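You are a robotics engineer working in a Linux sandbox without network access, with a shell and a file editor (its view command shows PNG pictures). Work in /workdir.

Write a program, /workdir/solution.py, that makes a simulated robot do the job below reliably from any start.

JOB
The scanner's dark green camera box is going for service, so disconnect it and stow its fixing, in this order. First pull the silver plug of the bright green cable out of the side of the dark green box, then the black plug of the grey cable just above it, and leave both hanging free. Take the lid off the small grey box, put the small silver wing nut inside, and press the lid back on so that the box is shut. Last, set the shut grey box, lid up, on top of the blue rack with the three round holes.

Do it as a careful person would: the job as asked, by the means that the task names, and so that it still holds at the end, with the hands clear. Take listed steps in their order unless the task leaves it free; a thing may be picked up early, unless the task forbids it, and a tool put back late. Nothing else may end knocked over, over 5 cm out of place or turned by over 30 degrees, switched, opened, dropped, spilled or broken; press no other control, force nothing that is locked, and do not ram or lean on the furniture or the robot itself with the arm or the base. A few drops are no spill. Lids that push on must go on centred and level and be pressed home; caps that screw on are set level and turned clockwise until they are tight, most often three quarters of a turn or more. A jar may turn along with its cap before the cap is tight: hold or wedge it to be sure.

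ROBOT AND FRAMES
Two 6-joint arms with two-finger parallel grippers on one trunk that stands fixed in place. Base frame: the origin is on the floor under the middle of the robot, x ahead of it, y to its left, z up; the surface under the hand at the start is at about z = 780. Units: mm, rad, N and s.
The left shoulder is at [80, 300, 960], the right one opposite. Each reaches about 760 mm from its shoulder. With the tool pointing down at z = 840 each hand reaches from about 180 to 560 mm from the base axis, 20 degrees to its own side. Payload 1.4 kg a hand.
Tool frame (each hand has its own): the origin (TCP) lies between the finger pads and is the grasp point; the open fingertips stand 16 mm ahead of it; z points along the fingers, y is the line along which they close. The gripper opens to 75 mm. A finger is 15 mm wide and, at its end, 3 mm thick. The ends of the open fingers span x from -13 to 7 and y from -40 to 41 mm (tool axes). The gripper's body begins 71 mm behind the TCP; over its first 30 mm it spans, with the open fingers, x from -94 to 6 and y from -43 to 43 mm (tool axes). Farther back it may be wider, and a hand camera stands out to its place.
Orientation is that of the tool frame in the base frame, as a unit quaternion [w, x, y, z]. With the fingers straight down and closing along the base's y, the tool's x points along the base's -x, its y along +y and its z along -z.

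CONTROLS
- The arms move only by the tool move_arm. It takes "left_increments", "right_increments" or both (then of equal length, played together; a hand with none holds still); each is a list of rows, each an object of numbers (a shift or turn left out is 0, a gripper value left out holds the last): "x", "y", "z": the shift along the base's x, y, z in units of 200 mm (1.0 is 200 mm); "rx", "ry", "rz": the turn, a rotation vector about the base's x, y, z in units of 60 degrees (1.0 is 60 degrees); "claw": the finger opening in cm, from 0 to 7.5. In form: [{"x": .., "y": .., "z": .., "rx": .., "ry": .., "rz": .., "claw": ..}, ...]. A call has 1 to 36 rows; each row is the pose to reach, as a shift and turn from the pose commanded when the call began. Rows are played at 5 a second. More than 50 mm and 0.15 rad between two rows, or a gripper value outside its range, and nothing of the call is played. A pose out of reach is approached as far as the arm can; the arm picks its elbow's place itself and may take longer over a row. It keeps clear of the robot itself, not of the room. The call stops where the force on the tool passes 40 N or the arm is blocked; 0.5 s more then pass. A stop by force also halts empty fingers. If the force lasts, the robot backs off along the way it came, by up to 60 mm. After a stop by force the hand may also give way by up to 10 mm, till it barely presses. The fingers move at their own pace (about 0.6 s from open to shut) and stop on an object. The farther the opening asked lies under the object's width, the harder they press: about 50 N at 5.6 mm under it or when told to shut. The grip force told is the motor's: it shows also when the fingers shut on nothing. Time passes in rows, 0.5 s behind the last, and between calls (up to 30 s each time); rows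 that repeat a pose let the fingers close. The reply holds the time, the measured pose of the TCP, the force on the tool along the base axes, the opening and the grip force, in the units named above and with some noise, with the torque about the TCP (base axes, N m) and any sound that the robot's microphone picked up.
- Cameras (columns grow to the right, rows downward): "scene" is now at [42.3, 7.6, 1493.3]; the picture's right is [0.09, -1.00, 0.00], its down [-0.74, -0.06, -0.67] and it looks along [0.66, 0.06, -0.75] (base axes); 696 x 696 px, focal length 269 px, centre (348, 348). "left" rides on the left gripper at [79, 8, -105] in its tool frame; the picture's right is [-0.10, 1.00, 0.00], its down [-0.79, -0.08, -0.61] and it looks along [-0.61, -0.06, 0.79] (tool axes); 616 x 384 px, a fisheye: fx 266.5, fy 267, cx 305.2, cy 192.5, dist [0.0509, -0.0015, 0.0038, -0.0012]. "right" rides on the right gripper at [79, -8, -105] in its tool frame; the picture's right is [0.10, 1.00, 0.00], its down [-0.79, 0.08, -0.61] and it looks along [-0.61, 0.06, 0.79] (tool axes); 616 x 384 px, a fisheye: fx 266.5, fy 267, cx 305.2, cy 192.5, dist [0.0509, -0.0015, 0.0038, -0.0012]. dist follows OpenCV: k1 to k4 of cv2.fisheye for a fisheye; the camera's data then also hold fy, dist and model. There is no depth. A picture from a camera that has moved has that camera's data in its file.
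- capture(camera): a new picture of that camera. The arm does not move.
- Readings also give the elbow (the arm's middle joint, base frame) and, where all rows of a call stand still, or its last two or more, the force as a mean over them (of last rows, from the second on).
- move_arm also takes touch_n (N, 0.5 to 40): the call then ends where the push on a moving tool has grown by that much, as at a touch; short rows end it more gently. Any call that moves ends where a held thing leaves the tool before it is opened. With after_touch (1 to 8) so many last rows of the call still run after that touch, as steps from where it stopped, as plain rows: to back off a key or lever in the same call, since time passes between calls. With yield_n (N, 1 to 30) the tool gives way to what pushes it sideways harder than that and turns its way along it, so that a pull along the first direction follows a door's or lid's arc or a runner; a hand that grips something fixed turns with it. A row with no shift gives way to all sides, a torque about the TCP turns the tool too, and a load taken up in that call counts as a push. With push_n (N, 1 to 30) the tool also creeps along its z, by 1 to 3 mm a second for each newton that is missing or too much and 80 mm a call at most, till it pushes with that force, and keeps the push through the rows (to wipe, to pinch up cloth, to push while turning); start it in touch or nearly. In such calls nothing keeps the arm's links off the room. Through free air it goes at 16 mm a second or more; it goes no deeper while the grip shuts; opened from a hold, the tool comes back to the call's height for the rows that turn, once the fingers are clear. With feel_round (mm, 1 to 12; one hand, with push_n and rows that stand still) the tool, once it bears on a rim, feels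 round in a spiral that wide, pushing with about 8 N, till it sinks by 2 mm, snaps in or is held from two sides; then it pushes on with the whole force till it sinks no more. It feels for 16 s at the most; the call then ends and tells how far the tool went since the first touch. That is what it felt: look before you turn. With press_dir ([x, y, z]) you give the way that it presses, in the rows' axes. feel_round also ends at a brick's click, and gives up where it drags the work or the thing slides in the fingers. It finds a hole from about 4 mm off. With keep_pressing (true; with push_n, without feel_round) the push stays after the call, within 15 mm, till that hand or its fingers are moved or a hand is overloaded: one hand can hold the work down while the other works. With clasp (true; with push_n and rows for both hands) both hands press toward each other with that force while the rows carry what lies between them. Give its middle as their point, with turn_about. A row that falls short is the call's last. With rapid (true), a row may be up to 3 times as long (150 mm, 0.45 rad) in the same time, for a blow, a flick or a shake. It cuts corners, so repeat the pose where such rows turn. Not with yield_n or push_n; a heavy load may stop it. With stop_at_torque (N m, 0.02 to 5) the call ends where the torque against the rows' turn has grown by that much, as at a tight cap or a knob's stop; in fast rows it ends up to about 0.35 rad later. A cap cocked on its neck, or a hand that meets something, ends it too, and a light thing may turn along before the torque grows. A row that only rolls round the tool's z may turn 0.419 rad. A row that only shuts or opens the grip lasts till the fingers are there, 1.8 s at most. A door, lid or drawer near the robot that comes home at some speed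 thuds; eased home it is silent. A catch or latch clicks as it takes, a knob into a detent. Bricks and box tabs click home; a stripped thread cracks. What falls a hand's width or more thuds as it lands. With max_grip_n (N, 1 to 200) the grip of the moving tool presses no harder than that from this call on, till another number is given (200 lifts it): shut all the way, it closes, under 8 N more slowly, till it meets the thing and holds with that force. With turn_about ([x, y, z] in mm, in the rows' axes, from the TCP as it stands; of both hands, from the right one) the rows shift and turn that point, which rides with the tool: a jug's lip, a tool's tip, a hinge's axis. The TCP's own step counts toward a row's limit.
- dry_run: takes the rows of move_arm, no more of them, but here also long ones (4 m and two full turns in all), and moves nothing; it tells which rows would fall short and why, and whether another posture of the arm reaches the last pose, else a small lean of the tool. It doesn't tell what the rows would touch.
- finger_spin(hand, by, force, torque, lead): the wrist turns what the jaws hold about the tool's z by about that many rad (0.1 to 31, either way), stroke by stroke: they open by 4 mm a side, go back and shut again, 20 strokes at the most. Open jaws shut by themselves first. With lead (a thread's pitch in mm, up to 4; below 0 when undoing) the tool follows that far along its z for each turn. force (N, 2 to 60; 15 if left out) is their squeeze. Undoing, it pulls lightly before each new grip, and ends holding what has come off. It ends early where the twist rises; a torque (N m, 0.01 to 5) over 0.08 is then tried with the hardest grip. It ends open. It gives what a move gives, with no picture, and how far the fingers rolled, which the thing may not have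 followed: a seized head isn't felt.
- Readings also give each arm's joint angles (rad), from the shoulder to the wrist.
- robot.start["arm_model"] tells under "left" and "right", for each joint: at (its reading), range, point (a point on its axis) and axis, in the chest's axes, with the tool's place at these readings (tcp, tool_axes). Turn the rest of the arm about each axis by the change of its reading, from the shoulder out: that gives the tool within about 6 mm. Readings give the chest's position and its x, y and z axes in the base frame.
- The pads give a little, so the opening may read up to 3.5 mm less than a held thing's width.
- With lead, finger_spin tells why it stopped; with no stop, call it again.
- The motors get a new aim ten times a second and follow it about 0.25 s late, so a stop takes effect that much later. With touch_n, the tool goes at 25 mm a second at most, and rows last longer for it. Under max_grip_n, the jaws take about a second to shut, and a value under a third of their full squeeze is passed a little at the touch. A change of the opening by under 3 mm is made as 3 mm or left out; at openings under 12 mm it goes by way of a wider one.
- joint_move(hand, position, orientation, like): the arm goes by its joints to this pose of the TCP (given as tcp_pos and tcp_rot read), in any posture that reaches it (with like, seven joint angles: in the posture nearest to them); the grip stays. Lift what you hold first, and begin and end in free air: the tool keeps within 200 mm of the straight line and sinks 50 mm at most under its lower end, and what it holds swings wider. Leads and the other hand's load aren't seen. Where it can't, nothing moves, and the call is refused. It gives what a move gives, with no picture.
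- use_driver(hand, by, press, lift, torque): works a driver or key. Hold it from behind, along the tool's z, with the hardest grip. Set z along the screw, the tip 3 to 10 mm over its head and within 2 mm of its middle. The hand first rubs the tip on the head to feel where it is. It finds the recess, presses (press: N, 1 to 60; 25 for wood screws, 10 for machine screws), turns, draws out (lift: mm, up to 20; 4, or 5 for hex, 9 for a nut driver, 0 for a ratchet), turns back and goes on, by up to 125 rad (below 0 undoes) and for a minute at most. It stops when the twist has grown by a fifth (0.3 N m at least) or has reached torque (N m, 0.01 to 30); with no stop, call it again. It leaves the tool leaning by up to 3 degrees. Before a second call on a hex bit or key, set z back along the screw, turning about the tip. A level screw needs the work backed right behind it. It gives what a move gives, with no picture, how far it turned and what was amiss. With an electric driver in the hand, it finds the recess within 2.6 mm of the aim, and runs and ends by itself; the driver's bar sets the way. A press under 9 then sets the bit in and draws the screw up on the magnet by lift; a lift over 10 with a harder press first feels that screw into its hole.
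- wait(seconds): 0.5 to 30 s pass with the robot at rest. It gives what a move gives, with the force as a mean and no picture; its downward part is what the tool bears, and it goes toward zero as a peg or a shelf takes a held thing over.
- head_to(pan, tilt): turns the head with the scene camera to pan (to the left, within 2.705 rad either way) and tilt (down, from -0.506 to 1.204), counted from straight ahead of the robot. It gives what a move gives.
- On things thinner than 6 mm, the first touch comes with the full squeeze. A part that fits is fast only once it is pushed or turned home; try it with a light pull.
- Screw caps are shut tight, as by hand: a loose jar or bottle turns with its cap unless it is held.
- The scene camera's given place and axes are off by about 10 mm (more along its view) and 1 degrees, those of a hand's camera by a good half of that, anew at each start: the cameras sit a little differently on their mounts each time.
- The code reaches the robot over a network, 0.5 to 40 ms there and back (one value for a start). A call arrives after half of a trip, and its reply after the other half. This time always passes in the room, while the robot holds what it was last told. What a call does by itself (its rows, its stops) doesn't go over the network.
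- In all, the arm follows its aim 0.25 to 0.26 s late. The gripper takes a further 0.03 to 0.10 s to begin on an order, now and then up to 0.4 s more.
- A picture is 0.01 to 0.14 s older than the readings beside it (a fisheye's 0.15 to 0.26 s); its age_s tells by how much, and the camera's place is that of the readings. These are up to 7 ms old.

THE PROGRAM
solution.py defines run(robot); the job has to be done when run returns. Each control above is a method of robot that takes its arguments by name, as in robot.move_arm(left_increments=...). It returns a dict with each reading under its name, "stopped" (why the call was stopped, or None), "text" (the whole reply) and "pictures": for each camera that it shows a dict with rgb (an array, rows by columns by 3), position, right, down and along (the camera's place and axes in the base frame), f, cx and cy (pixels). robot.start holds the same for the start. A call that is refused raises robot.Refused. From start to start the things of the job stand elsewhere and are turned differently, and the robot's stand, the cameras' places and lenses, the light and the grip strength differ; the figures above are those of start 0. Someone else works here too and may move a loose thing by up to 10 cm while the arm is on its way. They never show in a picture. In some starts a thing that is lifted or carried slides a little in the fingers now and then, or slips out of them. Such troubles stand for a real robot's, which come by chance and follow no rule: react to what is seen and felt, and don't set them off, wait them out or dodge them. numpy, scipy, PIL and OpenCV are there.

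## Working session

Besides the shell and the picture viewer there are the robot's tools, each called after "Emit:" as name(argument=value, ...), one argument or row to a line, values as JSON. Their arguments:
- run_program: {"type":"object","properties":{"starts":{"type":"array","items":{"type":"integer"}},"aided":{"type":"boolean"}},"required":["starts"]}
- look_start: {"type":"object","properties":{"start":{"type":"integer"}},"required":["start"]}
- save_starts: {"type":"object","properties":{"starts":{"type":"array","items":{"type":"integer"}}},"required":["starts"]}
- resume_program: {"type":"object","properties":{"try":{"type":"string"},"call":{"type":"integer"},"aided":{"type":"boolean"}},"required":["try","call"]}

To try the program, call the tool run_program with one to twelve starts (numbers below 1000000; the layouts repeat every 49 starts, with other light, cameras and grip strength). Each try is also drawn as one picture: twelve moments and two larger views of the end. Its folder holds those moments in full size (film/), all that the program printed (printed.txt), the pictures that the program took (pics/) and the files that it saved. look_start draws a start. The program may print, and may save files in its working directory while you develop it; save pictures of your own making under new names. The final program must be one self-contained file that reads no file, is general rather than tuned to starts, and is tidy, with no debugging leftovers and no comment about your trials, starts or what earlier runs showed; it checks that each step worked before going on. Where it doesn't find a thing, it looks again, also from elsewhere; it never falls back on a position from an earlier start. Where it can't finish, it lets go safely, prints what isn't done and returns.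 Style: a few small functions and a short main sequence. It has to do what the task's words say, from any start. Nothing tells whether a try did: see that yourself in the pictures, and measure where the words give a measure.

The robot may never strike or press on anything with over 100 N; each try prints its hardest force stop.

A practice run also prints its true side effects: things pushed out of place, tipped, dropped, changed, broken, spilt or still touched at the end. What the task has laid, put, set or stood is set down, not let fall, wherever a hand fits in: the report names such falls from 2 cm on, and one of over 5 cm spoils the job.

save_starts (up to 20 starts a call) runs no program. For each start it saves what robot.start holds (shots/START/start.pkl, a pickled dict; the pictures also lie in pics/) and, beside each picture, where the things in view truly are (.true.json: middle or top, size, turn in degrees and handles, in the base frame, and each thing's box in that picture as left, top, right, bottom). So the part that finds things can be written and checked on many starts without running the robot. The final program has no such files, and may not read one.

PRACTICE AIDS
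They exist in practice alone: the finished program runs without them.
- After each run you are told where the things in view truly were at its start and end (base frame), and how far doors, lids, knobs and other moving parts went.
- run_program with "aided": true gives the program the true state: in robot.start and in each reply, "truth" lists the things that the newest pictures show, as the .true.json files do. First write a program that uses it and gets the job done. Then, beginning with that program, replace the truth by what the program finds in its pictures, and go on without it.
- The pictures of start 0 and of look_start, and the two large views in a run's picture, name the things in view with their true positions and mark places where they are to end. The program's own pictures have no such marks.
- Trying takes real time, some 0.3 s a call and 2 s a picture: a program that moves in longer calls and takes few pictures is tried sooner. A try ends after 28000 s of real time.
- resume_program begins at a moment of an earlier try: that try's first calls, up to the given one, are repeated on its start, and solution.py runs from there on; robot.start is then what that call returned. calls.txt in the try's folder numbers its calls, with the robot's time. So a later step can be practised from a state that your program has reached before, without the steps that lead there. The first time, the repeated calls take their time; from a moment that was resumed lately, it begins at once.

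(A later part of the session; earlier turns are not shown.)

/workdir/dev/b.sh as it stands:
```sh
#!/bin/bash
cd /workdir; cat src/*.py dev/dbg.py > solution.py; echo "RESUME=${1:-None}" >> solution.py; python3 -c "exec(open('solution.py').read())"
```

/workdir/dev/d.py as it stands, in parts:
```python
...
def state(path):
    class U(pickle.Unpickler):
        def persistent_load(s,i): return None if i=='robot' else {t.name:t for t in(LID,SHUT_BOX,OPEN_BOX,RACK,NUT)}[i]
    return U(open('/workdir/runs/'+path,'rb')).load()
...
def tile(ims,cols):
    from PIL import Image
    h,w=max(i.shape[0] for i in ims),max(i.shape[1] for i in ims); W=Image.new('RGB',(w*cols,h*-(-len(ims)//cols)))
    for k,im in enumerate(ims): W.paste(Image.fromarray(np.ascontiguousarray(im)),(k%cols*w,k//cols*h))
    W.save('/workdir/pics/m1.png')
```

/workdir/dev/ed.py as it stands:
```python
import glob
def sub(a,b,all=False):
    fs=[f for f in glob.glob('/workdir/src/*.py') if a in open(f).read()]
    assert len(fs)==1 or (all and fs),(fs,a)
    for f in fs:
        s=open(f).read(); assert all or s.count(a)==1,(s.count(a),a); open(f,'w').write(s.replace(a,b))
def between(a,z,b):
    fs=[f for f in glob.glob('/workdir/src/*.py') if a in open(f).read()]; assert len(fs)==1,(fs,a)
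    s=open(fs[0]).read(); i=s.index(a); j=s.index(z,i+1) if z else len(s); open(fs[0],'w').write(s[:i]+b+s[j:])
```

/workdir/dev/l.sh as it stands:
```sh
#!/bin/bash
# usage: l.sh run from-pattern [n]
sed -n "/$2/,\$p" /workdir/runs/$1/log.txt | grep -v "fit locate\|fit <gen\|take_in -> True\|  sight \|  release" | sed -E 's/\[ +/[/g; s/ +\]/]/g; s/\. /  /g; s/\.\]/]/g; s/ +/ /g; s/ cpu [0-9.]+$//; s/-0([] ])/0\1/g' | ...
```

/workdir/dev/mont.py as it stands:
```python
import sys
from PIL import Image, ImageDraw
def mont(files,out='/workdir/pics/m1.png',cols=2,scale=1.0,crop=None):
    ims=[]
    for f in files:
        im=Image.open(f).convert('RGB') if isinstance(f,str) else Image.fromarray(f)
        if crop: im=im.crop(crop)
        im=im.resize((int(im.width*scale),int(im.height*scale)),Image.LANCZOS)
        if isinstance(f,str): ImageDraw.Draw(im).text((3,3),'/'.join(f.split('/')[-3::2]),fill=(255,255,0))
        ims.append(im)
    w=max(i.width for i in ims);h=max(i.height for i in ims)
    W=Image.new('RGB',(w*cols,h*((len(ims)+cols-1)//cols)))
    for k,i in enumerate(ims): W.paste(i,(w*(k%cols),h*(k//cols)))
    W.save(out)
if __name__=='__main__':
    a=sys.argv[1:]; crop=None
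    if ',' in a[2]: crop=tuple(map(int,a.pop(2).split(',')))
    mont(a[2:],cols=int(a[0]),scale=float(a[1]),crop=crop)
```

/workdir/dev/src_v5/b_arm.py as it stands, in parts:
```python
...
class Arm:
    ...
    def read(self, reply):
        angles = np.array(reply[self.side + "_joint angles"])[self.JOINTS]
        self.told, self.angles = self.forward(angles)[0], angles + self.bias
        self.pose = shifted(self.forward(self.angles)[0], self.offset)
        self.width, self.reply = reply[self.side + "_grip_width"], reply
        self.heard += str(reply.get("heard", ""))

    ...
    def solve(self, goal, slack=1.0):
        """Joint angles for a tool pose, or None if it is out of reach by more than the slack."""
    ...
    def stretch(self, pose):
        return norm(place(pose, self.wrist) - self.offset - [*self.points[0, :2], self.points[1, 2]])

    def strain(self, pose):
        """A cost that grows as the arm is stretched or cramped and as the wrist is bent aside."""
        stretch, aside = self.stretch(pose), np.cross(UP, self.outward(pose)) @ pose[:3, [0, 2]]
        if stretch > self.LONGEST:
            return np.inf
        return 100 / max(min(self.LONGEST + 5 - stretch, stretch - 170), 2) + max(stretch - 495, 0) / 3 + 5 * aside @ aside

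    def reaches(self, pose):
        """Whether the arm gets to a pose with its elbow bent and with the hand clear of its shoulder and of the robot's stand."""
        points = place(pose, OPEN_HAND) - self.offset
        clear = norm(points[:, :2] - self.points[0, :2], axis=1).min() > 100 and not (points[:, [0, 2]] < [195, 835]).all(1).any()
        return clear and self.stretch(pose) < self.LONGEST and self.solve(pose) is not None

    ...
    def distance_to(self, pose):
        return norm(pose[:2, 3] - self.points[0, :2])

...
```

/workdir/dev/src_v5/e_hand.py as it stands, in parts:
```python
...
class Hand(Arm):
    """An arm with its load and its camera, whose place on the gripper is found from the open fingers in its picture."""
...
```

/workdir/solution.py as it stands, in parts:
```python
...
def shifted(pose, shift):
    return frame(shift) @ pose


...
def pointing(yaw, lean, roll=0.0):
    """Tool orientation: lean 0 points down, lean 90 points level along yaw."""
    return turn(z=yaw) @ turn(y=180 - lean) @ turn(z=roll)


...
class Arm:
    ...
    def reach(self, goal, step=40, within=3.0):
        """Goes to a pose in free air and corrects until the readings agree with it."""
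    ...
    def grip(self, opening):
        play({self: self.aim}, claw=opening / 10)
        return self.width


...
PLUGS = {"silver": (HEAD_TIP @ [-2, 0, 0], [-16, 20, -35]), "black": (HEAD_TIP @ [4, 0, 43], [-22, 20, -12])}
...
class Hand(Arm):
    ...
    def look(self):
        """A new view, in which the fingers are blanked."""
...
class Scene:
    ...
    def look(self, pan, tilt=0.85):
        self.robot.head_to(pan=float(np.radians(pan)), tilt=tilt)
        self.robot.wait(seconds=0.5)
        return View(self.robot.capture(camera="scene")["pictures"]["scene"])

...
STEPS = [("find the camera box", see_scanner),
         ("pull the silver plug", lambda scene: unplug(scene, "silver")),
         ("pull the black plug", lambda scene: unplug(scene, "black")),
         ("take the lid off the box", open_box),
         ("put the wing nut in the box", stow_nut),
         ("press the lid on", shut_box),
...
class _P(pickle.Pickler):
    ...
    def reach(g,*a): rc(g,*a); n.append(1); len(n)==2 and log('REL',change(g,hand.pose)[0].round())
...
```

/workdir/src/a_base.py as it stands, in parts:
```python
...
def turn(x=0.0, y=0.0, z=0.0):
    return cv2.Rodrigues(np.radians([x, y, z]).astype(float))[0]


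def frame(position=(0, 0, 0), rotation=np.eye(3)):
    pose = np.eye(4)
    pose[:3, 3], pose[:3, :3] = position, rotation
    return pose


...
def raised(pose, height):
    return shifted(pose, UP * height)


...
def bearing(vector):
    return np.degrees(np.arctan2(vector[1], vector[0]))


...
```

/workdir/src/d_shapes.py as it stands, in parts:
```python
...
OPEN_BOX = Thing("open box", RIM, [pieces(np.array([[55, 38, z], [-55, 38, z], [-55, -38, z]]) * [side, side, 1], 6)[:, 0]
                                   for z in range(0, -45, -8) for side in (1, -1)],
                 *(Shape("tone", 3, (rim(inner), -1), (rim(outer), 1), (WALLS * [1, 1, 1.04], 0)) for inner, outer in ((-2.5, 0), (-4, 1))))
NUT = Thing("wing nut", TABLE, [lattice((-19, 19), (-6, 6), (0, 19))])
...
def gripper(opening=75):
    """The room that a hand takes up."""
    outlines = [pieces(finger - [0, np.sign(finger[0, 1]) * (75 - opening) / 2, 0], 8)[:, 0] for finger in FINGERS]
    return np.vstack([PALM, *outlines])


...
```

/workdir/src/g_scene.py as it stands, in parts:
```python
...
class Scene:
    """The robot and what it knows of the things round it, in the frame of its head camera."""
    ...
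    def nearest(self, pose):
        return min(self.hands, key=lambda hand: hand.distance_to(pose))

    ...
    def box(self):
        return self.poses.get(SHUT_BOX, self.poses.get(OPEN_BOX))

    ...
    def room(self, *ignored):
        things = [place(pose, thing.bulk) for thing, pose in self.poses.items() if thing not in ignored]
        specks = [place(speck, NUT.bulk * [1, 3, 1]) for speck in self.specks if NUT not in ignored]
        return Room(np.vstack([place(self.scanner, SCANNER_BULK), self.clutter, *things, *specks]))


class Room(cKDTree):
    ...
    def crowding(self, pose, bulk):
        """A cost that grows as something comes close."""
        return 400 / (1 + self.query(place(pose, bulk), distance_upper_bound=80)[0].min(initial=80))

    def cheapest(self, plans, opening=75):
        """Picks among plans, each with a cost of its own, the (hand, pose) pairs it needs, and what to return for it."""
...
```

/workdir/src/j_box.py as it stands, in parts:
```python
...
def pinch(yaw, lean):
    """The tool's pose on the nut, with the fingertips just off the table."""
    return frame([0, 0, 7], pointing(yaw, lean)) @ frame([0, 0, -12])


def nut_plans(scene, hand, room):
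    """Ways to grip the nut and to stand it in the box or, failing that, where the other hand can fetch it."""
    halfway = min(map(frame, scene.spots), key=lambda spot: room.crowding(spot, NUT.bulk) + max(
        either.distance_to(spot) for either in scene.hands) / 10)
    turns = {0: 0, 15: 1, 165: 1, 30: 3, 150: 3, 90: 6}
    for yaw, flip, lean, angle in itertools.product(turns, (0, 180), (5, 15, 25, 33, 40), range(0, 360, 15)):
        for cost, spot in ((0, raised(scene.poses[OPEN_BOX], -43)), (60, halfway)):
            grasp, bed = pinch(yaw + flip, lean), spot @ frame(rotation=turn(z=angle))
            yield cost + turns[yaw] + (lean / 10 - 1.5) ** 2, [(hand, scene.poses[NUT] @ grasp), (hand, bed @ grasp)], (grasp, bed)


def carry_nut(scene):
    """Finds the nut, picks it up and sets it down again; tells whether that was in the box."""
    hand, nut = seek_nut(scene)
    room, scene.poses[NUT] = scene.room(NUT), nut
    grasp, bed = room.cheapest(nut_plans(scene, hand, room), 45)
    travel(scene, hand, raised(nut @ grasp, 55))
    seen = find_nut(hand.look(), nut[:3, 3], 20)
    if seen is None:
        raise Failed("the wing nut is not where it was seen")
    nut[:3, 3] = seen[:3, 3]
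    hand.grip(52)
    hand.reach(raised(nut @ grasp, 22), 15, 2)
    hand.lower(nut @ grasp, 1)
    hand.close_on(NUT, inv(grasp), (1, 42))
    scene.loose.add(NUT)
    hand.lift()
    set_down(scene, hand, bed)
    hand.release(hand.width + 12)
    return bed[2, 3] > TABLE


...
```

```bash
cd /workdir; cat > dev/t1.py <<'E'
exec(open('/workdir/dev/d.py').read())
def load(p):
    what,d=state(p); scene=Scene.__new__(Scene); scene.__dict__.update(d); scene.hands=[Hand.__new__(Hand) for _ in range(2)]
    for h,x in zip(scene.hands,d['hands']): h.__dict__.update(x)
    return scene
if __name__=='__main__':
  scene=load('056_start16/state_197.pkl'); hand=scene.hands[1]; room=scene.room(NUT); print({k.name:(v[:3,3].round(),round(bearing(v[:3,0]))) for k,v in scene.poses.items()})
  for op in (45,25):
    for lean in (5,15,25,33,40):
        o=[]
        for a in range(-90,91,15):
            p=frame([*scene.poses[OPEN_BOX][:2,3],782])@pinch(42+a,lean); o.append(f"{room.crowding(p,gripper(op)):.0f}+{hand.strain(p):.0f}{'' if hand.reaches(p) else 'x'}")
        print(op,lean,*o)
E
python3 dev/t1.py; grep -h "cheapest 45" runs/05[46]*/log.txt | sed -E 's/.*-> //; s/ +/ /g' | awk '{print}' | sort | uniq | head -0; dev/l.sh 056_start29 "STEP pull the black" 14; grep -n "^5[0-9] \|^6[0-3] " runs/056_start29/moves.txt | cut -c1-150
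```

```text
{'rack': (array([ 705., -251.,  826.]), 73), 'lid': (array([491., 576., 780.]), -57), 'open box': (array([456.,  43., 825.]), -139), 'wing nut': (array([ 425., -100.,  780.]), 30)}
45 5 71+infx 93+infx 96+infx 100+infx 81+infx 111+infx 75+infx 77+infx 90+infx 85+infx 74+infx 92+infx 71+infx
45 15 28+infx 35+24 53+18 88+14 124+10 133+9 90+8 116+9 216+11 132+15 61+20 39+27 28+infx
45 25 30+infx 75+16 79+7 81+4 81+3 94+2 127+1 93+2 93+3 112+5 84+9 69+19 30+infx
45 33 62+infx 119+13 138+6 116+4 118+2 108+1 108+1 93+1 99+2 86+4 85+6 108+16 62+infx
45 40 176+infx 68+11 156+5 129+4 154+2 99+1 132+1 184+1 127+2 196+4 233+6 106+15 176+infx
25 5 78+infx 84+infx 69+infx 56+infx 34+infx 30+infx 27+infx 31+infx 41+infx 73+infx 98+infx 82+infx 78+infx
25 15 28+infx 30+24 35+18 43+14 46+10 38+9 30+8 38+9 44+11 41+15 35+20 32+27 28+infx
25 25 30+infx 48+16 96+7 87+4 106+3 55+2 34+1 59+2 89+3 91+5 72+9 55+19 30+infx
25 33 59+infx 91+13 92+6 113+4 118+2 77+1 41+1 96+1 95+2 115+4 135+6 165+16 59+infx
25 40 135+infx 100+11 77+5 76+4 83+2 129+1 51+1 88+1 93+2 99+4 89+6 84+15 135+infx
[22 31s] STEP pull the black plug
[25 34s] fit unplug scanner q=0.72 [-14.9 3.1 18.9] [1.7 -4.7 -0.2] at [325 651 1252] 16
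[28 37s] fit unplug scanner q=0.70 [-2.7 7.5 10.4] [2.2 1.6 -1.5] at [322 658 1262] 14
[32 43s] note None pop []
[37 49s] STEP take the lid off the box
[45 62s] TRUE lid [100, 666, 835] -45.0 0 | box [100, 666, 802] -45.0 0
[45 62s] cheapest -> (left, 270, 20, [400 300 825] [0 0 -119.6]) 
[52 73s] fit sight box q=0.79 [-6.2 -7.2 6.1] [0.2 -4.4 2] at [427 353 831] -44
[55 76s] fit sight box q=0.81 [0.1 -2.9 0.7] [0 0 -0.4] at [433 357 826] -46
[59 80s] close_on left box [4.3 -0.6 20.9] [160 -0.1 -89.8] (44, 54) -> | now [430.2 358 844.9] [180 19.8 -135.3] w 48.9 
[60 82s] note stopped in row 4 (left hand): the held thing left the tool; the commanded pose is now the measured one None []
[60 82s] FAILED Failed('a move ended early: stopped in row 4 (left hand): the held thing left the tool; the commanded pose is now the measured one') ['open_box', 'stands_
[60 82s] STEP let go
[68 94s] STEP take the lid off the box
39:50 l 1 -0.129 0.300 1.765 0.789 1.775 0.618 | 432 357 906 | F 1 1 -1 w 74.5 move _mv reach
40:53 l 2 -0.113 0.218 1.969 0.599 1.787 0.670 | 421 350 886 | F 6 1 0 w 74.5 move _mv reach
41:56 l 1 -0.105 0.230 1.991 0.565 1.791 0.674 | 420 348 877 | F -1 0 3 w 74.5 move _mv reach
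42:57 l 1 -0.103 0.236 1.997 0.562 1.787 0.672 | 419 346 874 | F 0 0 2 w 74.5 move _mv reach
43:58 l 3 -0.108 0.265 2.044 0.482 1.785 0.672 | 418 347 854 | F 1 0 2 w 74.5 move _mv reach
44:59 l 1 -0.108 0.269 2.044 0.482 1.785 0.672 | 418 348 853 | F 0 0 2 w 48.9 grip close_on g
45:60 l 4 -0.110 0.208 1.965 0.613 1.784 0.670 | 419 348 890 | F 0 1 0 w 0.0 move _mv reach
46:61 l 1 -0.110 0.208 1.965 0.613 1.782 0.670 | 419 348 890 | F 0 0 0 w 0.0 grip let_go logged
47:62 l 1 -0.112 0.208 1.962 0.616 1.782 0.670 | 419 348 891 | F 0 -1 -2 w 0.0 move _mv release
48:63 l 1 -0.112 0.208 1.958 0.618 1.782 0.670 | 420 348 892 | F -1 0 -1 w 25.1 grip release g
```

```bash
cd /workdir; python3 - <<'E'
import sys; sys.path.insert(0,'dev')
from ed import *
between('def nut_plans','def carry_nut','''def nut_plans(scene, hand, room):
    """Ways to grip the nut and to stand it in the box or, if that is too far, where the other hand can fetch it."""
    beds = [(0, raised(scene.box(), -43))]
    if hand.distance_to(scene.box()) > 600 and hand is not scene.nearest(scene.box()):
        beds.append((60, min(map(frame, scene.spots), key=lambda spot: room.crowding(spot, NUT.bulk) + max(
            either.distance_to(spot) for either in scene.hands) / 10)))
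    turns = {0: 0, 15: 1, 165: 1, 30: 3, 150: 3, 90: 6}
    for yaw, flip, lean in itertools.product(turns, (0, 180), (5, 15, 25, 33, 40)):
        grasp = pinch(yaw + flip, lean)
        pick = scene.poses[NUT] @ grasp
        cost = turns[yaw] + (lean / 10 - 1.5) ** 2 + room.crowding(pick, gripper(52)) / 2
        for (extra, spot), angle in itertools.product(beds, range(0, 360, 15)):
            bed = spot @ frame(rotation=turn(z=angle))
            yield cost + extra, [(hand, pick), (hand, bed @ grasp)], (grasp, bed)


''')
sub('room.cheapest(nut_plans(scene, hand, room), 45)','room.cheapest(nut_plans(scene, hand, room), 25)')
E
cat dev/plan.py; dev/l.sh 056_start13 "STEP pull the black" 14;  rm -f pics/m1.png; python3 - <<'E'
exec(open('/workdir/dev/d.py').read())
ims=[]
for f in sorted(glob.glob('/workdir/runs/056_start13/d/*scanner.jpg'))[-3::2]: ims.append(cv2.imread(f)[...,::-1])
tile(ims,2)
E
```

```text
import pickle
exec(open('/workdir/dev/d.py').read())
from multiprocessing import Pool
def job(i):
    class R: start=shot(i)[0]
    T=shot(i)[1]
    try: s=state(f'../dev/sc/{i}.pkl')
    except FileNotFoundError:
        sc=Scene(R); v=View(R.start['pictures']['scene']); sc.scanner=find_scanner(v)
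        seeds = place(frame(sc.scanner[:3, 3] * [1, 1, 0], turn(z=sc.ahead())), lattice((-280, -100), (-350, 0), (TABLE, TABLE)))
        su=Surface(v,seeds); ok=sc.take_in(su)
        if not ok: return f'{i} not seen'
        s=(sc.scanner,sc.poses[RACK],sc.poses[SHUT_BOX],sc.spots); pickle.dump(s,open(f'/workdir/dev/sc/{i}.pkl','wb'))
    sc=Scene.__new__(Scene); sc.hands=[Hand.__new__(Hand) for _ in 'lr']
    for h,side in zip(sc.hands,('left','right')): Arm.__init__(h,R,side); h.sign=1 if side=='left' else -1; h.load=None
    sc.scanner,sc.spots,sc.clutter=s[0],s[3],np.empty((0,3)); sc.poses={RACK:s[1],SHUT_BOX:s[2]}
    n=[t for t in T if t['name']=='wing nut']
    nut=frame([*n[0]['centre'][:2],TABLE],turn(z=n[0].get('yaw',0))) if n else None
    sc.specks=[nut] if n else []; o=f'{i}: '
    try:
        room=sc.room(SHUT_BOX); hand,yaw,lean,spot=room.cheapest(opening_plans(sc,room)); hp=sc.other(hand)
        o+=f"open {hand.side[0]}{lean} {s[2][:2,3].round()}>{spot[:2,3]} s{hand.stretch(s[2]@handle(yaw,lean)):.0f},{hand.stretch(spot@handle(90,lean)):.0f},{hp.stretch(spot@brace(hp)):.0f}"
        sc.poses={RACK:s[1],OPEN_BOX:spot}; hand.held=inv(handle(90,lean)); hand.pose=spot@handle(90,lean); room=sc.room(LID)
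        sc.poses[LID]=room.cheapest(lid_plans(sc,hand,room))
        for k in range(3 if n else 0):
            hand=min(sc.hands,key=lambda h:max(h.distance_to(nut),min(h.distance_to(spot),630))); sc.poses[NUT]=nut; room=sc.room(NUT)
            g,bed=room.cheapest(nut_plans(sc,hand,room),45); o+=f" | nut {hand.side[0]}{np.degrees(np.arccos(-g[2,2])):.0f} s{hand.stretch(nut@g):.0f},{hand.stretch(bed@g):.0f}"; nut=bed
            if bed[2,3]>781: break
        sc.poses.pop(NUT,0); sc.specks=[]
        hand,yaw,lean,seat=sc.room(LID,OPEN_BOX).cheapest(closing_plans(sc,LID,spot)); o+=f" | shut {hand.side[0]}{lean}/{yaw%180}"
        sc.poses={RACK:s[1],SHUT_BOX:spot}
        hand,yaw,lean,sp=sc.room(SHUT_BOX).cheapest(shelving_plans(sc)); r=inv(s[1])@sp
        o+=f" | rack {hand.side[0]}{lean}/{yaw%180} s{hand.stretch(spot@handle(yaw,lean)):.0f},{hand.stretch(sp@handle(yaw,lean)):.0f} y{r[1,3]:.0f} a{bearing(r[:3,0])%180:.0f}"
    except Failed as e: o+=' FAIL'
    return o
if __name__=='__main__':
    for r in Pool(2).map(job,range(35)): print(r)
[20 28s] STEP pull the black plug
[24 32s] fit unplug scanner q=0.69 [26.3 -8.8 2.5] [1.8 -4 -0.2] at [653 -337 1232] -74
[27 35s] fit unplug scanner q=0.63 [4.9 3 -4.5] [0 1 -0.9] at [658 -334 1228] -75
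[35 44s] note None pop []
[35 44s] FAILED Failed("a pose is out of the right arm's reach") ['<lambda>', 'unplug', '_mv', 'move', 'aim_for']
[35 44s] STEP let go
[48 63s] STEP pull the black plug
[55 74s] fit unplug scanner q=0.73 [24.8 -7.2 4.9] [1.9 -2.9 0] at [651 -335 1234] -74
[58 77s] fit unplug scanner q=0.62 [5.8 1.8 -6.1] [-0.4 0 -0.7] at [657 -334 1228] -75
[69 89s] STEP take the lid off the box
[75 100s] cheapest -> (right, 270, 20, [500 -200 825] [0 0 -48.6]) 
[83 112s] fit sight box q=0.78 [16.7 1.6 2.3] [1 -1 -2.1] at [369 -436 827] -136
[86 115s] fit sight box q=0.76 [0.9 -0.4 0.6] [0.1 -0.3 0] at [353 -438 826] -134
[89 120s] close_on right box [5.5 0.2 21.3] [159.9 -0.1 -90.1] (44, 54) -> | now [351.3 -435.7 846.9] [-179.9 20.1 135.7] w 49.0 
```

View /workdir/pics/m1.png

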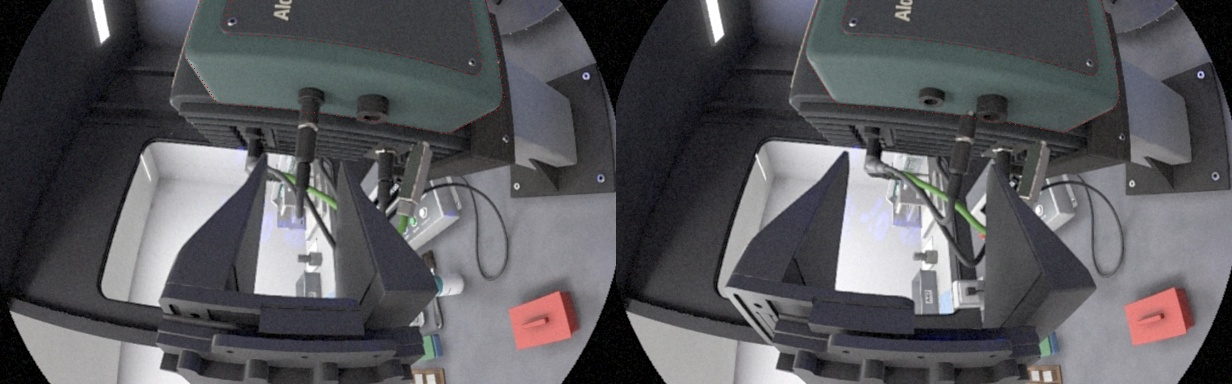

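```bash
cd /workdir; cat > dev/plugview.py <<'E'
def views(scene):
    hand=scene.nearest(scene.scanner); hand.grip(75); spot=PLUGS['black'][0]
    for st,yaw,tip in (([-15,-75,-25],70,-11),([-50,-45,-25],40,-11)):
        hand.reach(scene.scanner@shifted(frame(spot, turn(x=tip) @ pointing(yaw, 90, -90)),st)); hand.look()
STEPS[3:]=[('look',views)]
E
dev/b.sh; cat dev/plugview.py >> solution.py
```

```text
(no output)
```

Emit:
run_program(
  starts=[30,2],
  aided=true,
)

```text
start 30: the program ran to its end; ended at 52 s after 42 calls; force stops 0; side effects: none; picture: runs/057_start30/film.png
truly, at the start (base frame, mm): data plug middle [650.0, 226.0, 1226.0], turned -120.0 degrees; trigger plug middle [659.0, 231.0, 1268.0], turned -120.0 degrees; parts box middle [460.0, 72.0, 802.0], turned -90.0 degrees; wing nut middle [409.0, 160.0, 790.0], turned 158.0 degrees; blue component rack middle [716.0, -156.0, 830.0], turned -119.0 degrees; parts box lid middle [460.0, 522.0, 835.0], turned -90.0 degrees; parts box lid middle [460.0, 72.0, 835.0], turned -90.0 degrees; parts box middle [460.0, 522.0, 802.0], turned -90.0 degrees; black scanner lead middle [762.0, 447.0, 937.0]; spray can button middle [655.0, 615.0, 927.0], slid to -0.0 (shut 0.0, open 4.0); matting spray can middle [655.0, 615.0, 848.0], turned -90.0 degrees; black link cable middle [707.0, 389.0, 1161.0]; green data cable middle [654.0, 291.0, 1241.0]
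truly, at the end (base frame, mm): data plug middle [653.0, 245.0, 1178.0], turned -128.0 degrees; trigger plug middle [656.0, 236.0, 1243.0], turned -125.0 degrees; parts box middle [460.0, 72.0, 802.0], turned -90.0 degrees; wing nut middle [409.0, 160.0, 790.0], turned 158.0 degrees; blue component rack middle [716.0, -156.0, 830.0], turned -119.0 degrees; grey trigger cable middle [654.0, 286.0, 1261.0]; camera box data socket middle [679.0, 209.0, 1226.0], slid to 0.0 (shut 0.0, open 0.0); camera box trigger socket middle [687.0, 215.0, 1268.0], slid to 0.0 (shut 0.0, open 0.0); green data cable middle [657.0, 301.0, 1225.0]; black link cable middle [707.0, 389.0, 1161.0]; scanner box middle [805.0, 242.0, 1230.0], turned -120.0 degrees; parts box lid middle [460.0, 72.0, 835.0], turned -90.0 degrees; black scanner lead middle [762.0, 447.0, 937.0]
truly, parts that move: spray can button slides from 0 (shut) to 4 (open) mm: -0 at the start, -0 to -0 on the way, -0 at the end; camera box data socket slides from 0 (shut) to 0 (open) mm: -0 at the start, -0 to -0 on the way, 0 at the end; camera box trigger socket slides from 0 (shut) to 0 (open) mm: 0 at the start, 0 to 0 on the way, 0 at the end
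The job is done.

start 2: the program ran to its end; ended at 55 s after 45 calls; force stops 0; side effects: none; picture: runs/057_start2/film.png
truly, at the start (base frame, mm): data plug middle [650.0, 226.0, 1226.0], turned -120.0 degrees; trigger plug middle [659.0, 231.0, 1268.0], turned -120.0 degrees; parts box middle [460.0, -205.0, 802.0], turned -90.0 degrees; wing nut middle [472.0, -71.0, 790.0], turned 54.0 degrees; blue component rack middle [780.0, -261.0, 830.0], turned -153.0 degrees; parts box lid middle [460.0, 245.0, 835.0], turned -90.0 degrees; parts box middle [460.0, 245.0, 802.0], turned -90.0 degrees; parts box lid middle [460.0, -205.0, 835.0], turned -90.0 degrees; black scanner lead middle [762.0, 447.0, 937.0]; spray can button middle [655.0, 615.0, 927.0], slid to -0.0 (shut 0.0, open 4.0); matting spray can middle [655.0, 615.0, 848.0], turned -90.0 degrees; black link cable middle [707.0, 389.0, 1161.0]; green data cable middle [654.0, 291.0, 1241.0]
truly, at the end (base frame, mm): data plug middle [653.0, 245.0, 1178.0], turned -128.0 degrees; trigger plug middle [660.0, 236.0, 1241.0], turned -121.0 degrees; parts box middle [460.0, -205.0, 802.0], turned -90.0 degrees; wing nut middle [472.0, -71.0, 790.0], turned 54.0 degrees; blue component rack middle [780.0, -261.0, 830.0], turned -153.0 degrees; camera box data socket middle [679.0, 209.0, 1226.0], slid to 0.0 (shut 0.0, open 0.0); camera box trigger socket middle [687.0, 215.0, 1268.0], slid to 0.0 (shut 0.0, open 0.0); grey trigger cable middle [655.0, 284.0, 1261.0]; green data cable middle [657.0, 301.0, 1225.0]; parts box lid middle [460.0, -205.0, 835.0], turned -90.0 degrees; scanner box middle [805.0, 242.0, 1230.0], turned -120.0 degrees; black link cable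 middle [707.0, 389.0, 1161.0]; black scanner lead middle [762.0, 447.0, 937.0]; parts box lid middle [460.0, 245.0, 835.0], turned -90.0 degrees
truly, parts that move: spray can button slides from 0 (shut) to 4 (open) mm: -0 at the start, -0 to -0 on the way, -0 at the end; camera box data socket slides from 0 (shut) to 0 (open) mm: -0 at the start, -0 to -0 on the way, 0 at the end; camera box trigger socket slides from 0 (shut) to 0 (open) mm: 0 at the start, 0 to 0 on the way, 0 at the end
The job is done.
```

```bash
cd /workdir; cat > dev/t2.py <<'E'
exec(open('/workdir/dev/d.py').read())
ims=[]
for d in sorted(glob.glob(f'/workdir/runs/{sys.argv[1]}_*')):
    for f in sorted(glob.glob(d+'/d/*.pic'))[-3:-1]:
        p=pickle.load(open(f,'rb')); ims.append(cv2.resize(np.uint8(255*(np.array(p['rgb'])[20:230,200:450]/255)**.55),None,fx=2.4,fy=2.4,interpolation=cv2.INTER_CUBIC))
    print([{k:v for k,v in t.items() if k in('name','centre','size','yaw','tilt')} for t in p['truth'] if 'plug' in t['name'] or 'socket' in t['name']])
tile(ims,2)
E
rm -f pics/m1.png; python3 dev/t2.py 057
```

```text
[{'name': 'data plug', 'centre': [653.0, 245.0, 1178.0], 'size': [14.0, 14.0, 60.0], 'yaw': -128.0, 'tilt': 77}, {'name': 'trigger plug', 'centre': [660.0, 236.0, 1241.0], 'size': [13.0, 13.0, 64.0], 'yaw': -121.0, 'tilt': 81}, {'name': 'camera box data socket', 'centre': [679.0, 209.0, 1226.0]}, {'name': 'camera box trigger socket', 'centre': [687.0, 215.0, 1268.0]}]
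[{'name': 'data plug', 'centre': [653.0, 245.0, 1178.0], 'size': [14.0, 14.0, 60.0], 'yaw': -128.0, 'tilt': 77}, {'name': 'trigger plug', 'centre': [656.0, 236.0, 1243.0], 'size': [13.0, 13.0, 64.0], 'yaw': -125.0, 'tilt': 82}, {'name': 'camera box data socket', 'centre': [679.0, 209.0, 1226.0]}, {'name': 'camera box trigger socket', 'centre': [687.0, 215.0, 1268.0]}]
```

View /workdir/pics/m1.png

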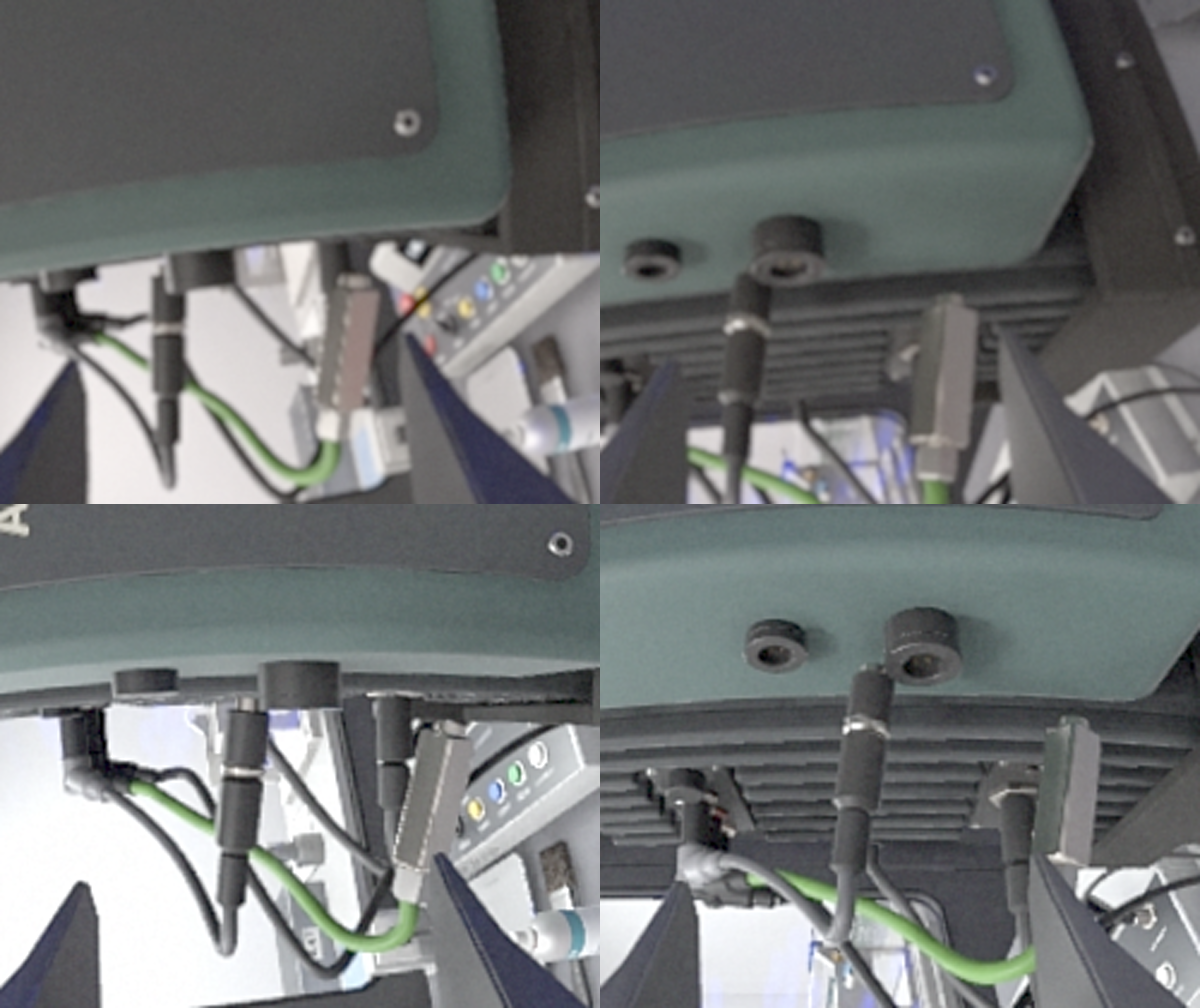

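```bash
cd /workdir; dev/b.sh; cat dev/plugview.py >> solution.py; cat >> solution.py <<'E'
_r2=run
def run(robot):
    y=round([t for t in robot.start['truth'] if 'component rack' in t['name']][0]['centre'][1])
    PLUGS['black']=(PLUGS['black'][0],{-156:[-22,30,-45],-261:[-15,38,-25],-63:[-25,12,-55]}[y]); _r2(robot)
E
```

```text
(no output)
```

Emit:
run_program(
  starts=[30,2,32],
  aided=true,
)

```text
start 30: the program ran to its end; ended at 57 s after 46 calls; force stops 0; side effects: none; picture: runs/058_start30/film.png
truly, at the start (base frame, mm): data plug middle [650.0, 226.0, 1226.0], turned -120.0 degrees; trigger plug middle [659.0, 231.0, 1268.0], turned -120.0 degrees; parts box middle [460.0, 72.0, 802.0], turned -90.0 degrees; wing nut middle [409.0, 160.0, 790.0], turned 158.0 degrees; blue component rack middle [716.0, -156.0, 830.0], turned -119.0 degrees; parts box lid middle [460.0, 522.0, 835.0], turned -90.0 degrees; parts box lid middle [460.0, 72.0, 835.0], turned -90.0 degrees; parts box middle [460.0, 522.0, 802.0], turned -90.0 degrees; black scanner lead middle [762.0, 447.0, 937.0]; spray can button middle [655.0, 615.0, 927.0], slid to -0.0 (shut 0.0, open 4.0); matting spray can middle [655.0, 615.0, 848.0], turned -90.0 degrees; black link cable middle [707.0, 389.0, 1161.0]; green data cable middle [654.0, 291.0, 1241.0]
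truly, at the end (base frame, mm): data plug middle [653.0, 245.0, 1178.0], turned -129.0 degrees; trigger plug middle [656.0, 242.0, 1232.0], turned -127.0 degrees; parts box middle [460.0, 72.0, 802.0], turned -90.0 degrees; wing nut middle [409.0, 160.0, 790.0], turned 158.0 degrees; blue component rack middle [716.0, -156.0, 830.0], turned -119.0 degrees; grey trigger cable middle [655.0, 289.0, 1257.0]; camera box data socket middle [679.0, 209.0, 1226.0], slid to 0.0 (shut 0.0, open 0.0); camera box trigger socket middle [687.0, 215.0, 1268.0], slid to 0.0 (shut 0.0, open 0.0); green data cable middle [657.0, 301.0, 1225.0]; black link cable middle [707.0, 389.0, 1161.0]; scanner box middle [805.0, 242.0, 1230.0], turned -120.0 degrees; parts box lid middle [460.0, 72.0, 835.0], turned -90.0 degrees; black scanner lead middle [762.0, 447.0, 937.0]
truly, parts that move: spray can button slides from 0 (shut) to 4 (open) mm: -0 at the start, -0 to -0 on the way, -0 at the end; camera box data socket slides from 0 (shut) to 0 (open) mm: -0 at the start, -0 to -0 on the way, 0 at the end; camera box trigger socket slides from 0 (shut) to 0 (open) mm: 0 at the start, 0 to 0 on the way, 0 at the end
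The job is done.

start 2: the program ran to its end; ended at 56 s after 46 calls; force stops 0; side effects: none; picture: runs/058_start2/film.png
truly, at the start (base frame, mm): data plug middle [650.0, 226.0, 1226.0], turned -120.0 degrees; trigger plug middle [659.0, 231.0, 1268.0], turned -120.0 degrees; parts box middle [460.0, -205.0, 802.0], turned -90.0 degrees; wing nut middle [472.0, -71.0, 790.0], turned 54.0 degrees; blue component rack middle [780.0, -261.0, 830.0], turned -153.0 degrees; parts box lid middle [460.0, 245.0, 835.0], turned -90.0 degrees; parts box middle [460.0, 245.0, 802.0], turned -90.0 degrees; parts box lid middle [460.0, -205.0, 835.0], turned -90.0 degrees; black scanner lead middle [762.0, 447.0, 937.0]; spray can button middle [655.0, 615.0, 927.0], slid to -0.0 (shut 0.0, open 4.0); matting spray can middle [655.0, 615.0, 848.0], turned -90.0 degrees; black link cable middle [707.0, 389.0, 1161.0]; green data cable middle [654.0, 291.0, 1241.0]
truly, at the end (base frame, mm): data plug middle [653.0, 245.0, 1178.0], turned -128.0 degrees; trigger plug middle [656.0, 250.0, 1232.0], turned -125.0 degrees; parts box middle [460.0, -205.0, 802.0], turned -90.0 degrees; wing nut middle [472.0, -71.0, 790.0], turned 54.0 degrees; blue component rack middle [780.0, -261.0, 830.0], turned -153.0 degrees; camera box data socket middle [679.0, 209.0, 1226.0], slid to 0.0 (shut 0.0, open 0.0); camera box trigger socket middle [687.0, 215.0, 1268.0], slid to 0.0 (shut 0.0, open 0.0); grey trigger cable middle [655.0, 294.0, 1256.0]; green data cable middle [657.0, 301.0, 1225.0]; parts box lid middle [460.0, -205.0, 835.0], turned -90.0 degrees; scanner box middle [805.0, 242.0, 1230.0], turned -120.0 degrees; black link cable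 middle [707.0, 389.0, 1161.0]; black scanner lead middle [762.0, 447.0, 937.0]; parts box lid middle [460.0, 245.0, 835.0], turned -90.0 degrees
truly, parts that move: spray can button slides from 0 (shut) to 4 (open) mm: -0 at the start, -0 to -0 on the way, -0 at the end; camera box data socket slides from 0 (shut) to 0 (open) mm: -0 at the start, -0 to -0 on the way, 0 at the end; camera box trigger socket slides from 0 (shut) to 0 (open) mm: 0 at the start, 0 to 0 on the way, 0 at the end
The job is done.

start 32: the program ran to its end; ended at 57 s after 46 calls; force stops 0; side effects: none; picture: runs/058_start32/film.png
truly, at the start (base frame, mm): data plug middle [650.0, 226.0, 1226.0], turned -120.0 degrees; trigger plug middle [659.0, 231.0, 1268.0], turned -120.0 degrees; parts box middle [403.0, -50.0, 802.0], turned -90.0 degrees; wing nut middle [481.0, 75.0, 790.0], turned -72.0 degrees; blue component rack middle [648.0, -63.0, 830.0], turned -103.0 degrees; parts box lid middle [403.0, 400.0, 835.0], turned -90.0 degrees; parts box middle [403.0, 400.0, 802.0], turned -90.0 degrees; parts box lid middle [403.0, -50.0, 835.0], turned -90.0 degrees; black scanner lead middle [762.0, 447.0, 937.0]; matting spray can middle [655.0, 615.0, 848.0], turned -90.0 degrees; spray can button middle [655.0, 615.0, 927.0], slid to -0.0 (shut 0.0, open 4.0); black link cable middle [707.0, 389.0, 1161.0]; green data cable middle [654.0, 291.0, 1241.0]
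truly, at the end (base frame, mm): data plug middle [652.0, 245.0, 1178.0], turned -129.0 degrees; trigger plug middle [652.0, 237.0, 1239.0], turned -130.0 degrees; parts box middle [403.0, -50.0, 802.0], turned -90.0 degrees; wing nut middle [481.0, 75.0, 790.0], turned -72.0 degrees; blue component rack middle [648.0, -63.0, 830.0], turned -103.0 degrees; camera box data socket middle [679.0, 209.0, 1226.0], slid to 0.0 (shut 0.0, open 0.0); grey trigger cable middle [654.0, 287.0, 1260.0]; camera box trigger socket middle [687.0, 215.0, 1268.0], slid to 0.0 (shut 0.0, open 0.0); green data cable middle [657.0, 301.0, 1225.0]; black link cable middle [707.0, 389.0, 1161.0]; scanner box middle [805.0, 242.0, 1230.0], turned -120.0 degrees; parts box lid middle [403.0, -50.0, 835.0], turned -90.0 degrees; black scanner lead middle [762.0, 447.0, 937.0]
truly, parts that move: spray can button slides from 0 (shut) to 4 (open) mm: -0 at the start, -0 to -0 on the way, -0 at the end; camera box data socket slides from 0 (shut) to 0 (open) mm: -0 at the start, -0 to -0 on the way, 0 at the end; camera box trigger socket slides from 0 (shut) to 0 (open) mm: 0 at the start, 0 to 0 on the way, 0 at the end
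The job is done.
```

```bash
cd /workdir; sed -i 's/fx=2.4,fy=2.4/fx=1.7,fy=1.7/; s/^tile(ims,2)/tile(ims[::2]+ims[1::2],len(ims)\/\/2)/; s/if .plug. in t\[.name.\] or .socket. in t\[.name.\]/if "plug" in t["name"]/' dev/t2.py; rm -f pics/m1.png; python3 dev/t2.py 058
```

```text
[{'name': 'data plug', 'centre': [653.0, 245.0, 1178.0], 'size': [14.0, 14.0, 60.0], 'yaw': -128.0, 'tilt': 77}, {'name': 'trigger plug', 'centre': [656.0, 250.0, 1232.0], 'size': [13.0, 13.0, 64.0], 'yaw': -125.0, 'tilt': 79}]
[{'name': 'data plug', 'centre': [653.0, 245.0, 1178.0], 'size': [14.0, 14.0, 60.0], 'yaw': -129.0, 'tilt': 77}, {'name': 'trigger plug', 'centre': [656.0, 242.0, 1232.0], 'size': [13.0, 13.0, 64.0], 'yaw': -127.0, 'tilt': 79}]
[{'name': 'data plug', 'centre': [652.0, 245.0, 1178.0], 'size': [14.0, 14.0, 60.0], 'yaw': -129.0, 'tilt': 77}, {'name': 'trigger plug', 'centre': [652.0, 237.0, 1239.0], 'size': [13.0, 13.0, 64.0], 'yaw': -130.0, 'tilt': 78}]
```

View /workdir/pics/m1.png

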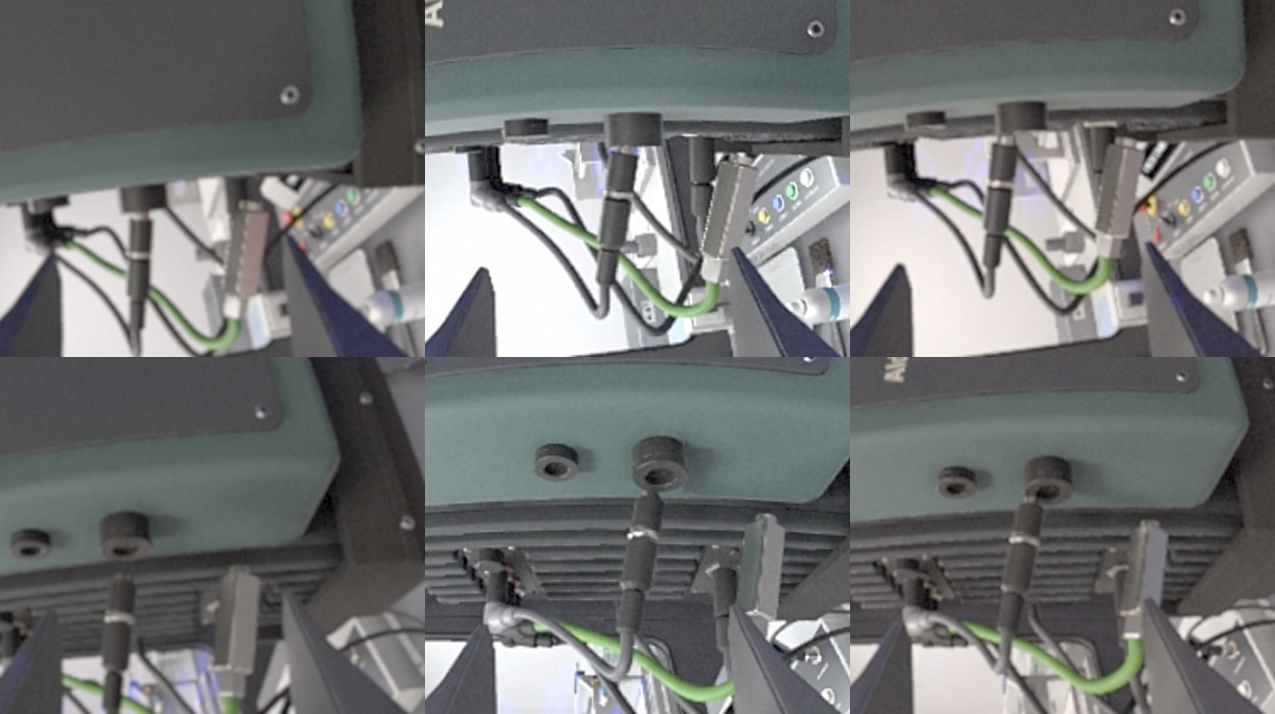

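```bash
cd /workdir; cat > dev/t3.py <<'E'
exec(open('/workdir/dev/t1.py').read().split("if __name__")[0])
for d in ('056_start13','056_start5','056_start33','056_start29','056_start34'):
    st=sorted(glob.glob(f'/workdir/runs/{d}/state_*.pkl'),key=lambda f:int(f.split('_')[-1][:-4])); scene=load(st[1][14:]); hand=scene.nearest(scene.scanner)
    sc=pickle.load(open(sorted(glob.glob(f'/workdir/runs/{d}/d/*scanner.pkl'))[-1],'rb'))['T']
    for name,slack in (('silver',PLUGS['silver'][1]),('black',[-15,38,-25])):
        o=[]
        for yaw,tip in ((48,-11),(48,0),(48,12),(60,-11),(60,0),(60,12),(72,0),(72,12)):
            g=sc@frame(PLUGS[name][0], turn(x=tip) @ pointing(yaw, 90, -90)); e=shifted(g,sc[:3,:3]@slack)
            o.append(f"{yaw}/{tip}:{hand.stretch(g):.0f}{'' if hand.solve(g@frame([0,0,25])) is not None else 'x'},{hand.stretch(e):.0f}{'' if hand.solve(e) is not None else 'x'}")
        print(d[9:],name,*o)
E
python3 dev/t3.py
```

```text
13 silver 48/-11:509,511 48/0:493,496 48/12:482,488 60/-11:483,481 60/0:461,462 60/12:447,451 72/0:441,439 72/12:424,426
13 black 48/-11:538x,558x 48/0:521,542 48/12:508,531 60/-11:514,530 60/0:491,509 60/12:474,495 72/0:472,488 72/12:452,471
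5 silver 48/-11:501,476 48/0:483,460 48/12:467,445 60/-11:520,493 60/0:498,473 60/12:479,456 72/0:525,499 72/12:504,480
5 black 48/-11:535x,523 48/0:516,505 48/12:498,489 60/-11:553x,538 60/0:530,516 60/12:509,496 72/0:556x,539 72/12:532,518
33 silver 48/-11:506,479 48/0:489,463 48/12:474,450 60/-11:530,501 60/0:510,483 60/12:491,466 72/0:541,513 72/12:521,495
33 black 48/-11:539x,523 48/0:520,506 48/12:503,490 60/-11:562x,543 60/0:540x,522 60/12:519,503 72/0:570x,550 72/12:547,529
29 silver 48/-11:365,340 48/0:342,319 48/12:321,300 60/-11:375,347 60/0:347,320 60/12:321,296 72/0:365,336 72/12:337,310
29 black 48/-11:405,396 48/0:381,373 48/12:359,353 60/-11:414,401 60/0:385,372 60/12:357,347 72/0:402,385 72/12:371,357
34 silver 48/-11:432,401 48/0:412,382 48/12:393,364 60/-11:457,424 60/0:433,402 60/12:411,381 72/0:465,433 72/12:441,411
34 black 48/-11:468,449 48/0:447,428 48/12:426,409 60/-11:492,469 60/0:467,445 60/12:442,421 72/0:497,472 72/12:470,447
```

```bash
cd /workdir; awk '$1>=26 && $1<=42' runs/056_start13/moves.txt | cut -c1-130; python3 -c "
import pickle; s=pickle.load(open('shots/13/start.pkl','rb')); print(s['arm_model']['right']['range'])"
```

```text
28 r 1 0.215 0.428 0.986 0.264 2.243 -1.564 | 615 -320 1278 | F -4 -2 -4 w 38.0 grip unplug <lambda>
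29 r 5 0.159 0.651 0.653 0.384 2.196 -1.564 | 656 -339 1271 | F 3 1 2 w 38.0 move _mv reach
30 r 1 0.162 0.670 0.623 0.401 2.208 -1.566 | 658 -338 1269 | F -13 -3 -8 w 38.0 move _mv reach
31 r 1 0.164 0.668 0.616 0.421 2.201 -1.562 | 656 -336 1269 | F -2 0 -4 w 38.0 move _mv reach
32 r 1 0.162 0.660 0.649 0.389 2.201 -1.567 | 658 -337 1267 | F 5 0 2 w 38.0 move _mv reach
33 r 1 0.166 0.670 0.621 0.408 2.211 -1.566 | 656 -337 1269 | F -10 -2 -7 w 38.0 move _mv reach
34 r 1 0.164 0.670 0.620 0.394 2.210 -1.562 | 657 -338 1272 | F -4 -1 0 w 12.0 grip unplug <lambda>
35 r 6 0.197 0.646 0.682 0.361 2.241 -1.559 | 654 -322 1267 | F -3 -2 -3 w 12.0 move _mv unplug
36 l 1 0.003 0.466 1.630 1.038 1.576 -0.003 | 398 300 884 | F 0 0 0 w 75.0 move _mv release
37 l 1 0.003 0.466 1.630 1.038 1.576 -0.003 | 398 300 884 | F 0 0 1 w 75.0 grip release g
38 l 3 0.003 0.445 1.543 1.155 1.576 -0.003 | 398 300 914 | F 0 0 -3 w 75.0 move _mv release
39 l 4 0.005 0.424 1.415 1.304 1.576 -0.003 | 396 299 953 | F -1 0 -3 w 75.0 move _mv release
40 l 5 0.002 -0.243 1.997 0.869 1.571 0.002 | 349 299 1000 | F 5 -1 4 w 75.0 move _mv fold
41 l 6 -0.721 -0.248 2.004 0.855 1.555 -0.017 | 279 491 1000 | F 3 1 1 w 75.0 move _mv fold
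42 r 1 0.194 0.646 0.682 0.351 2.241 -1.559 | 654 -324 1269 | F 10 1 6 w 11.7 move _mv release
[[-2.58309, 3.01942], [-1.53589, 2.05949], [0.0, 0.0], [0.03491, 3.05433], [-1.53589, 1.53589], [0.03491, 3.10669], [-2.05949, 2.05949]]
```

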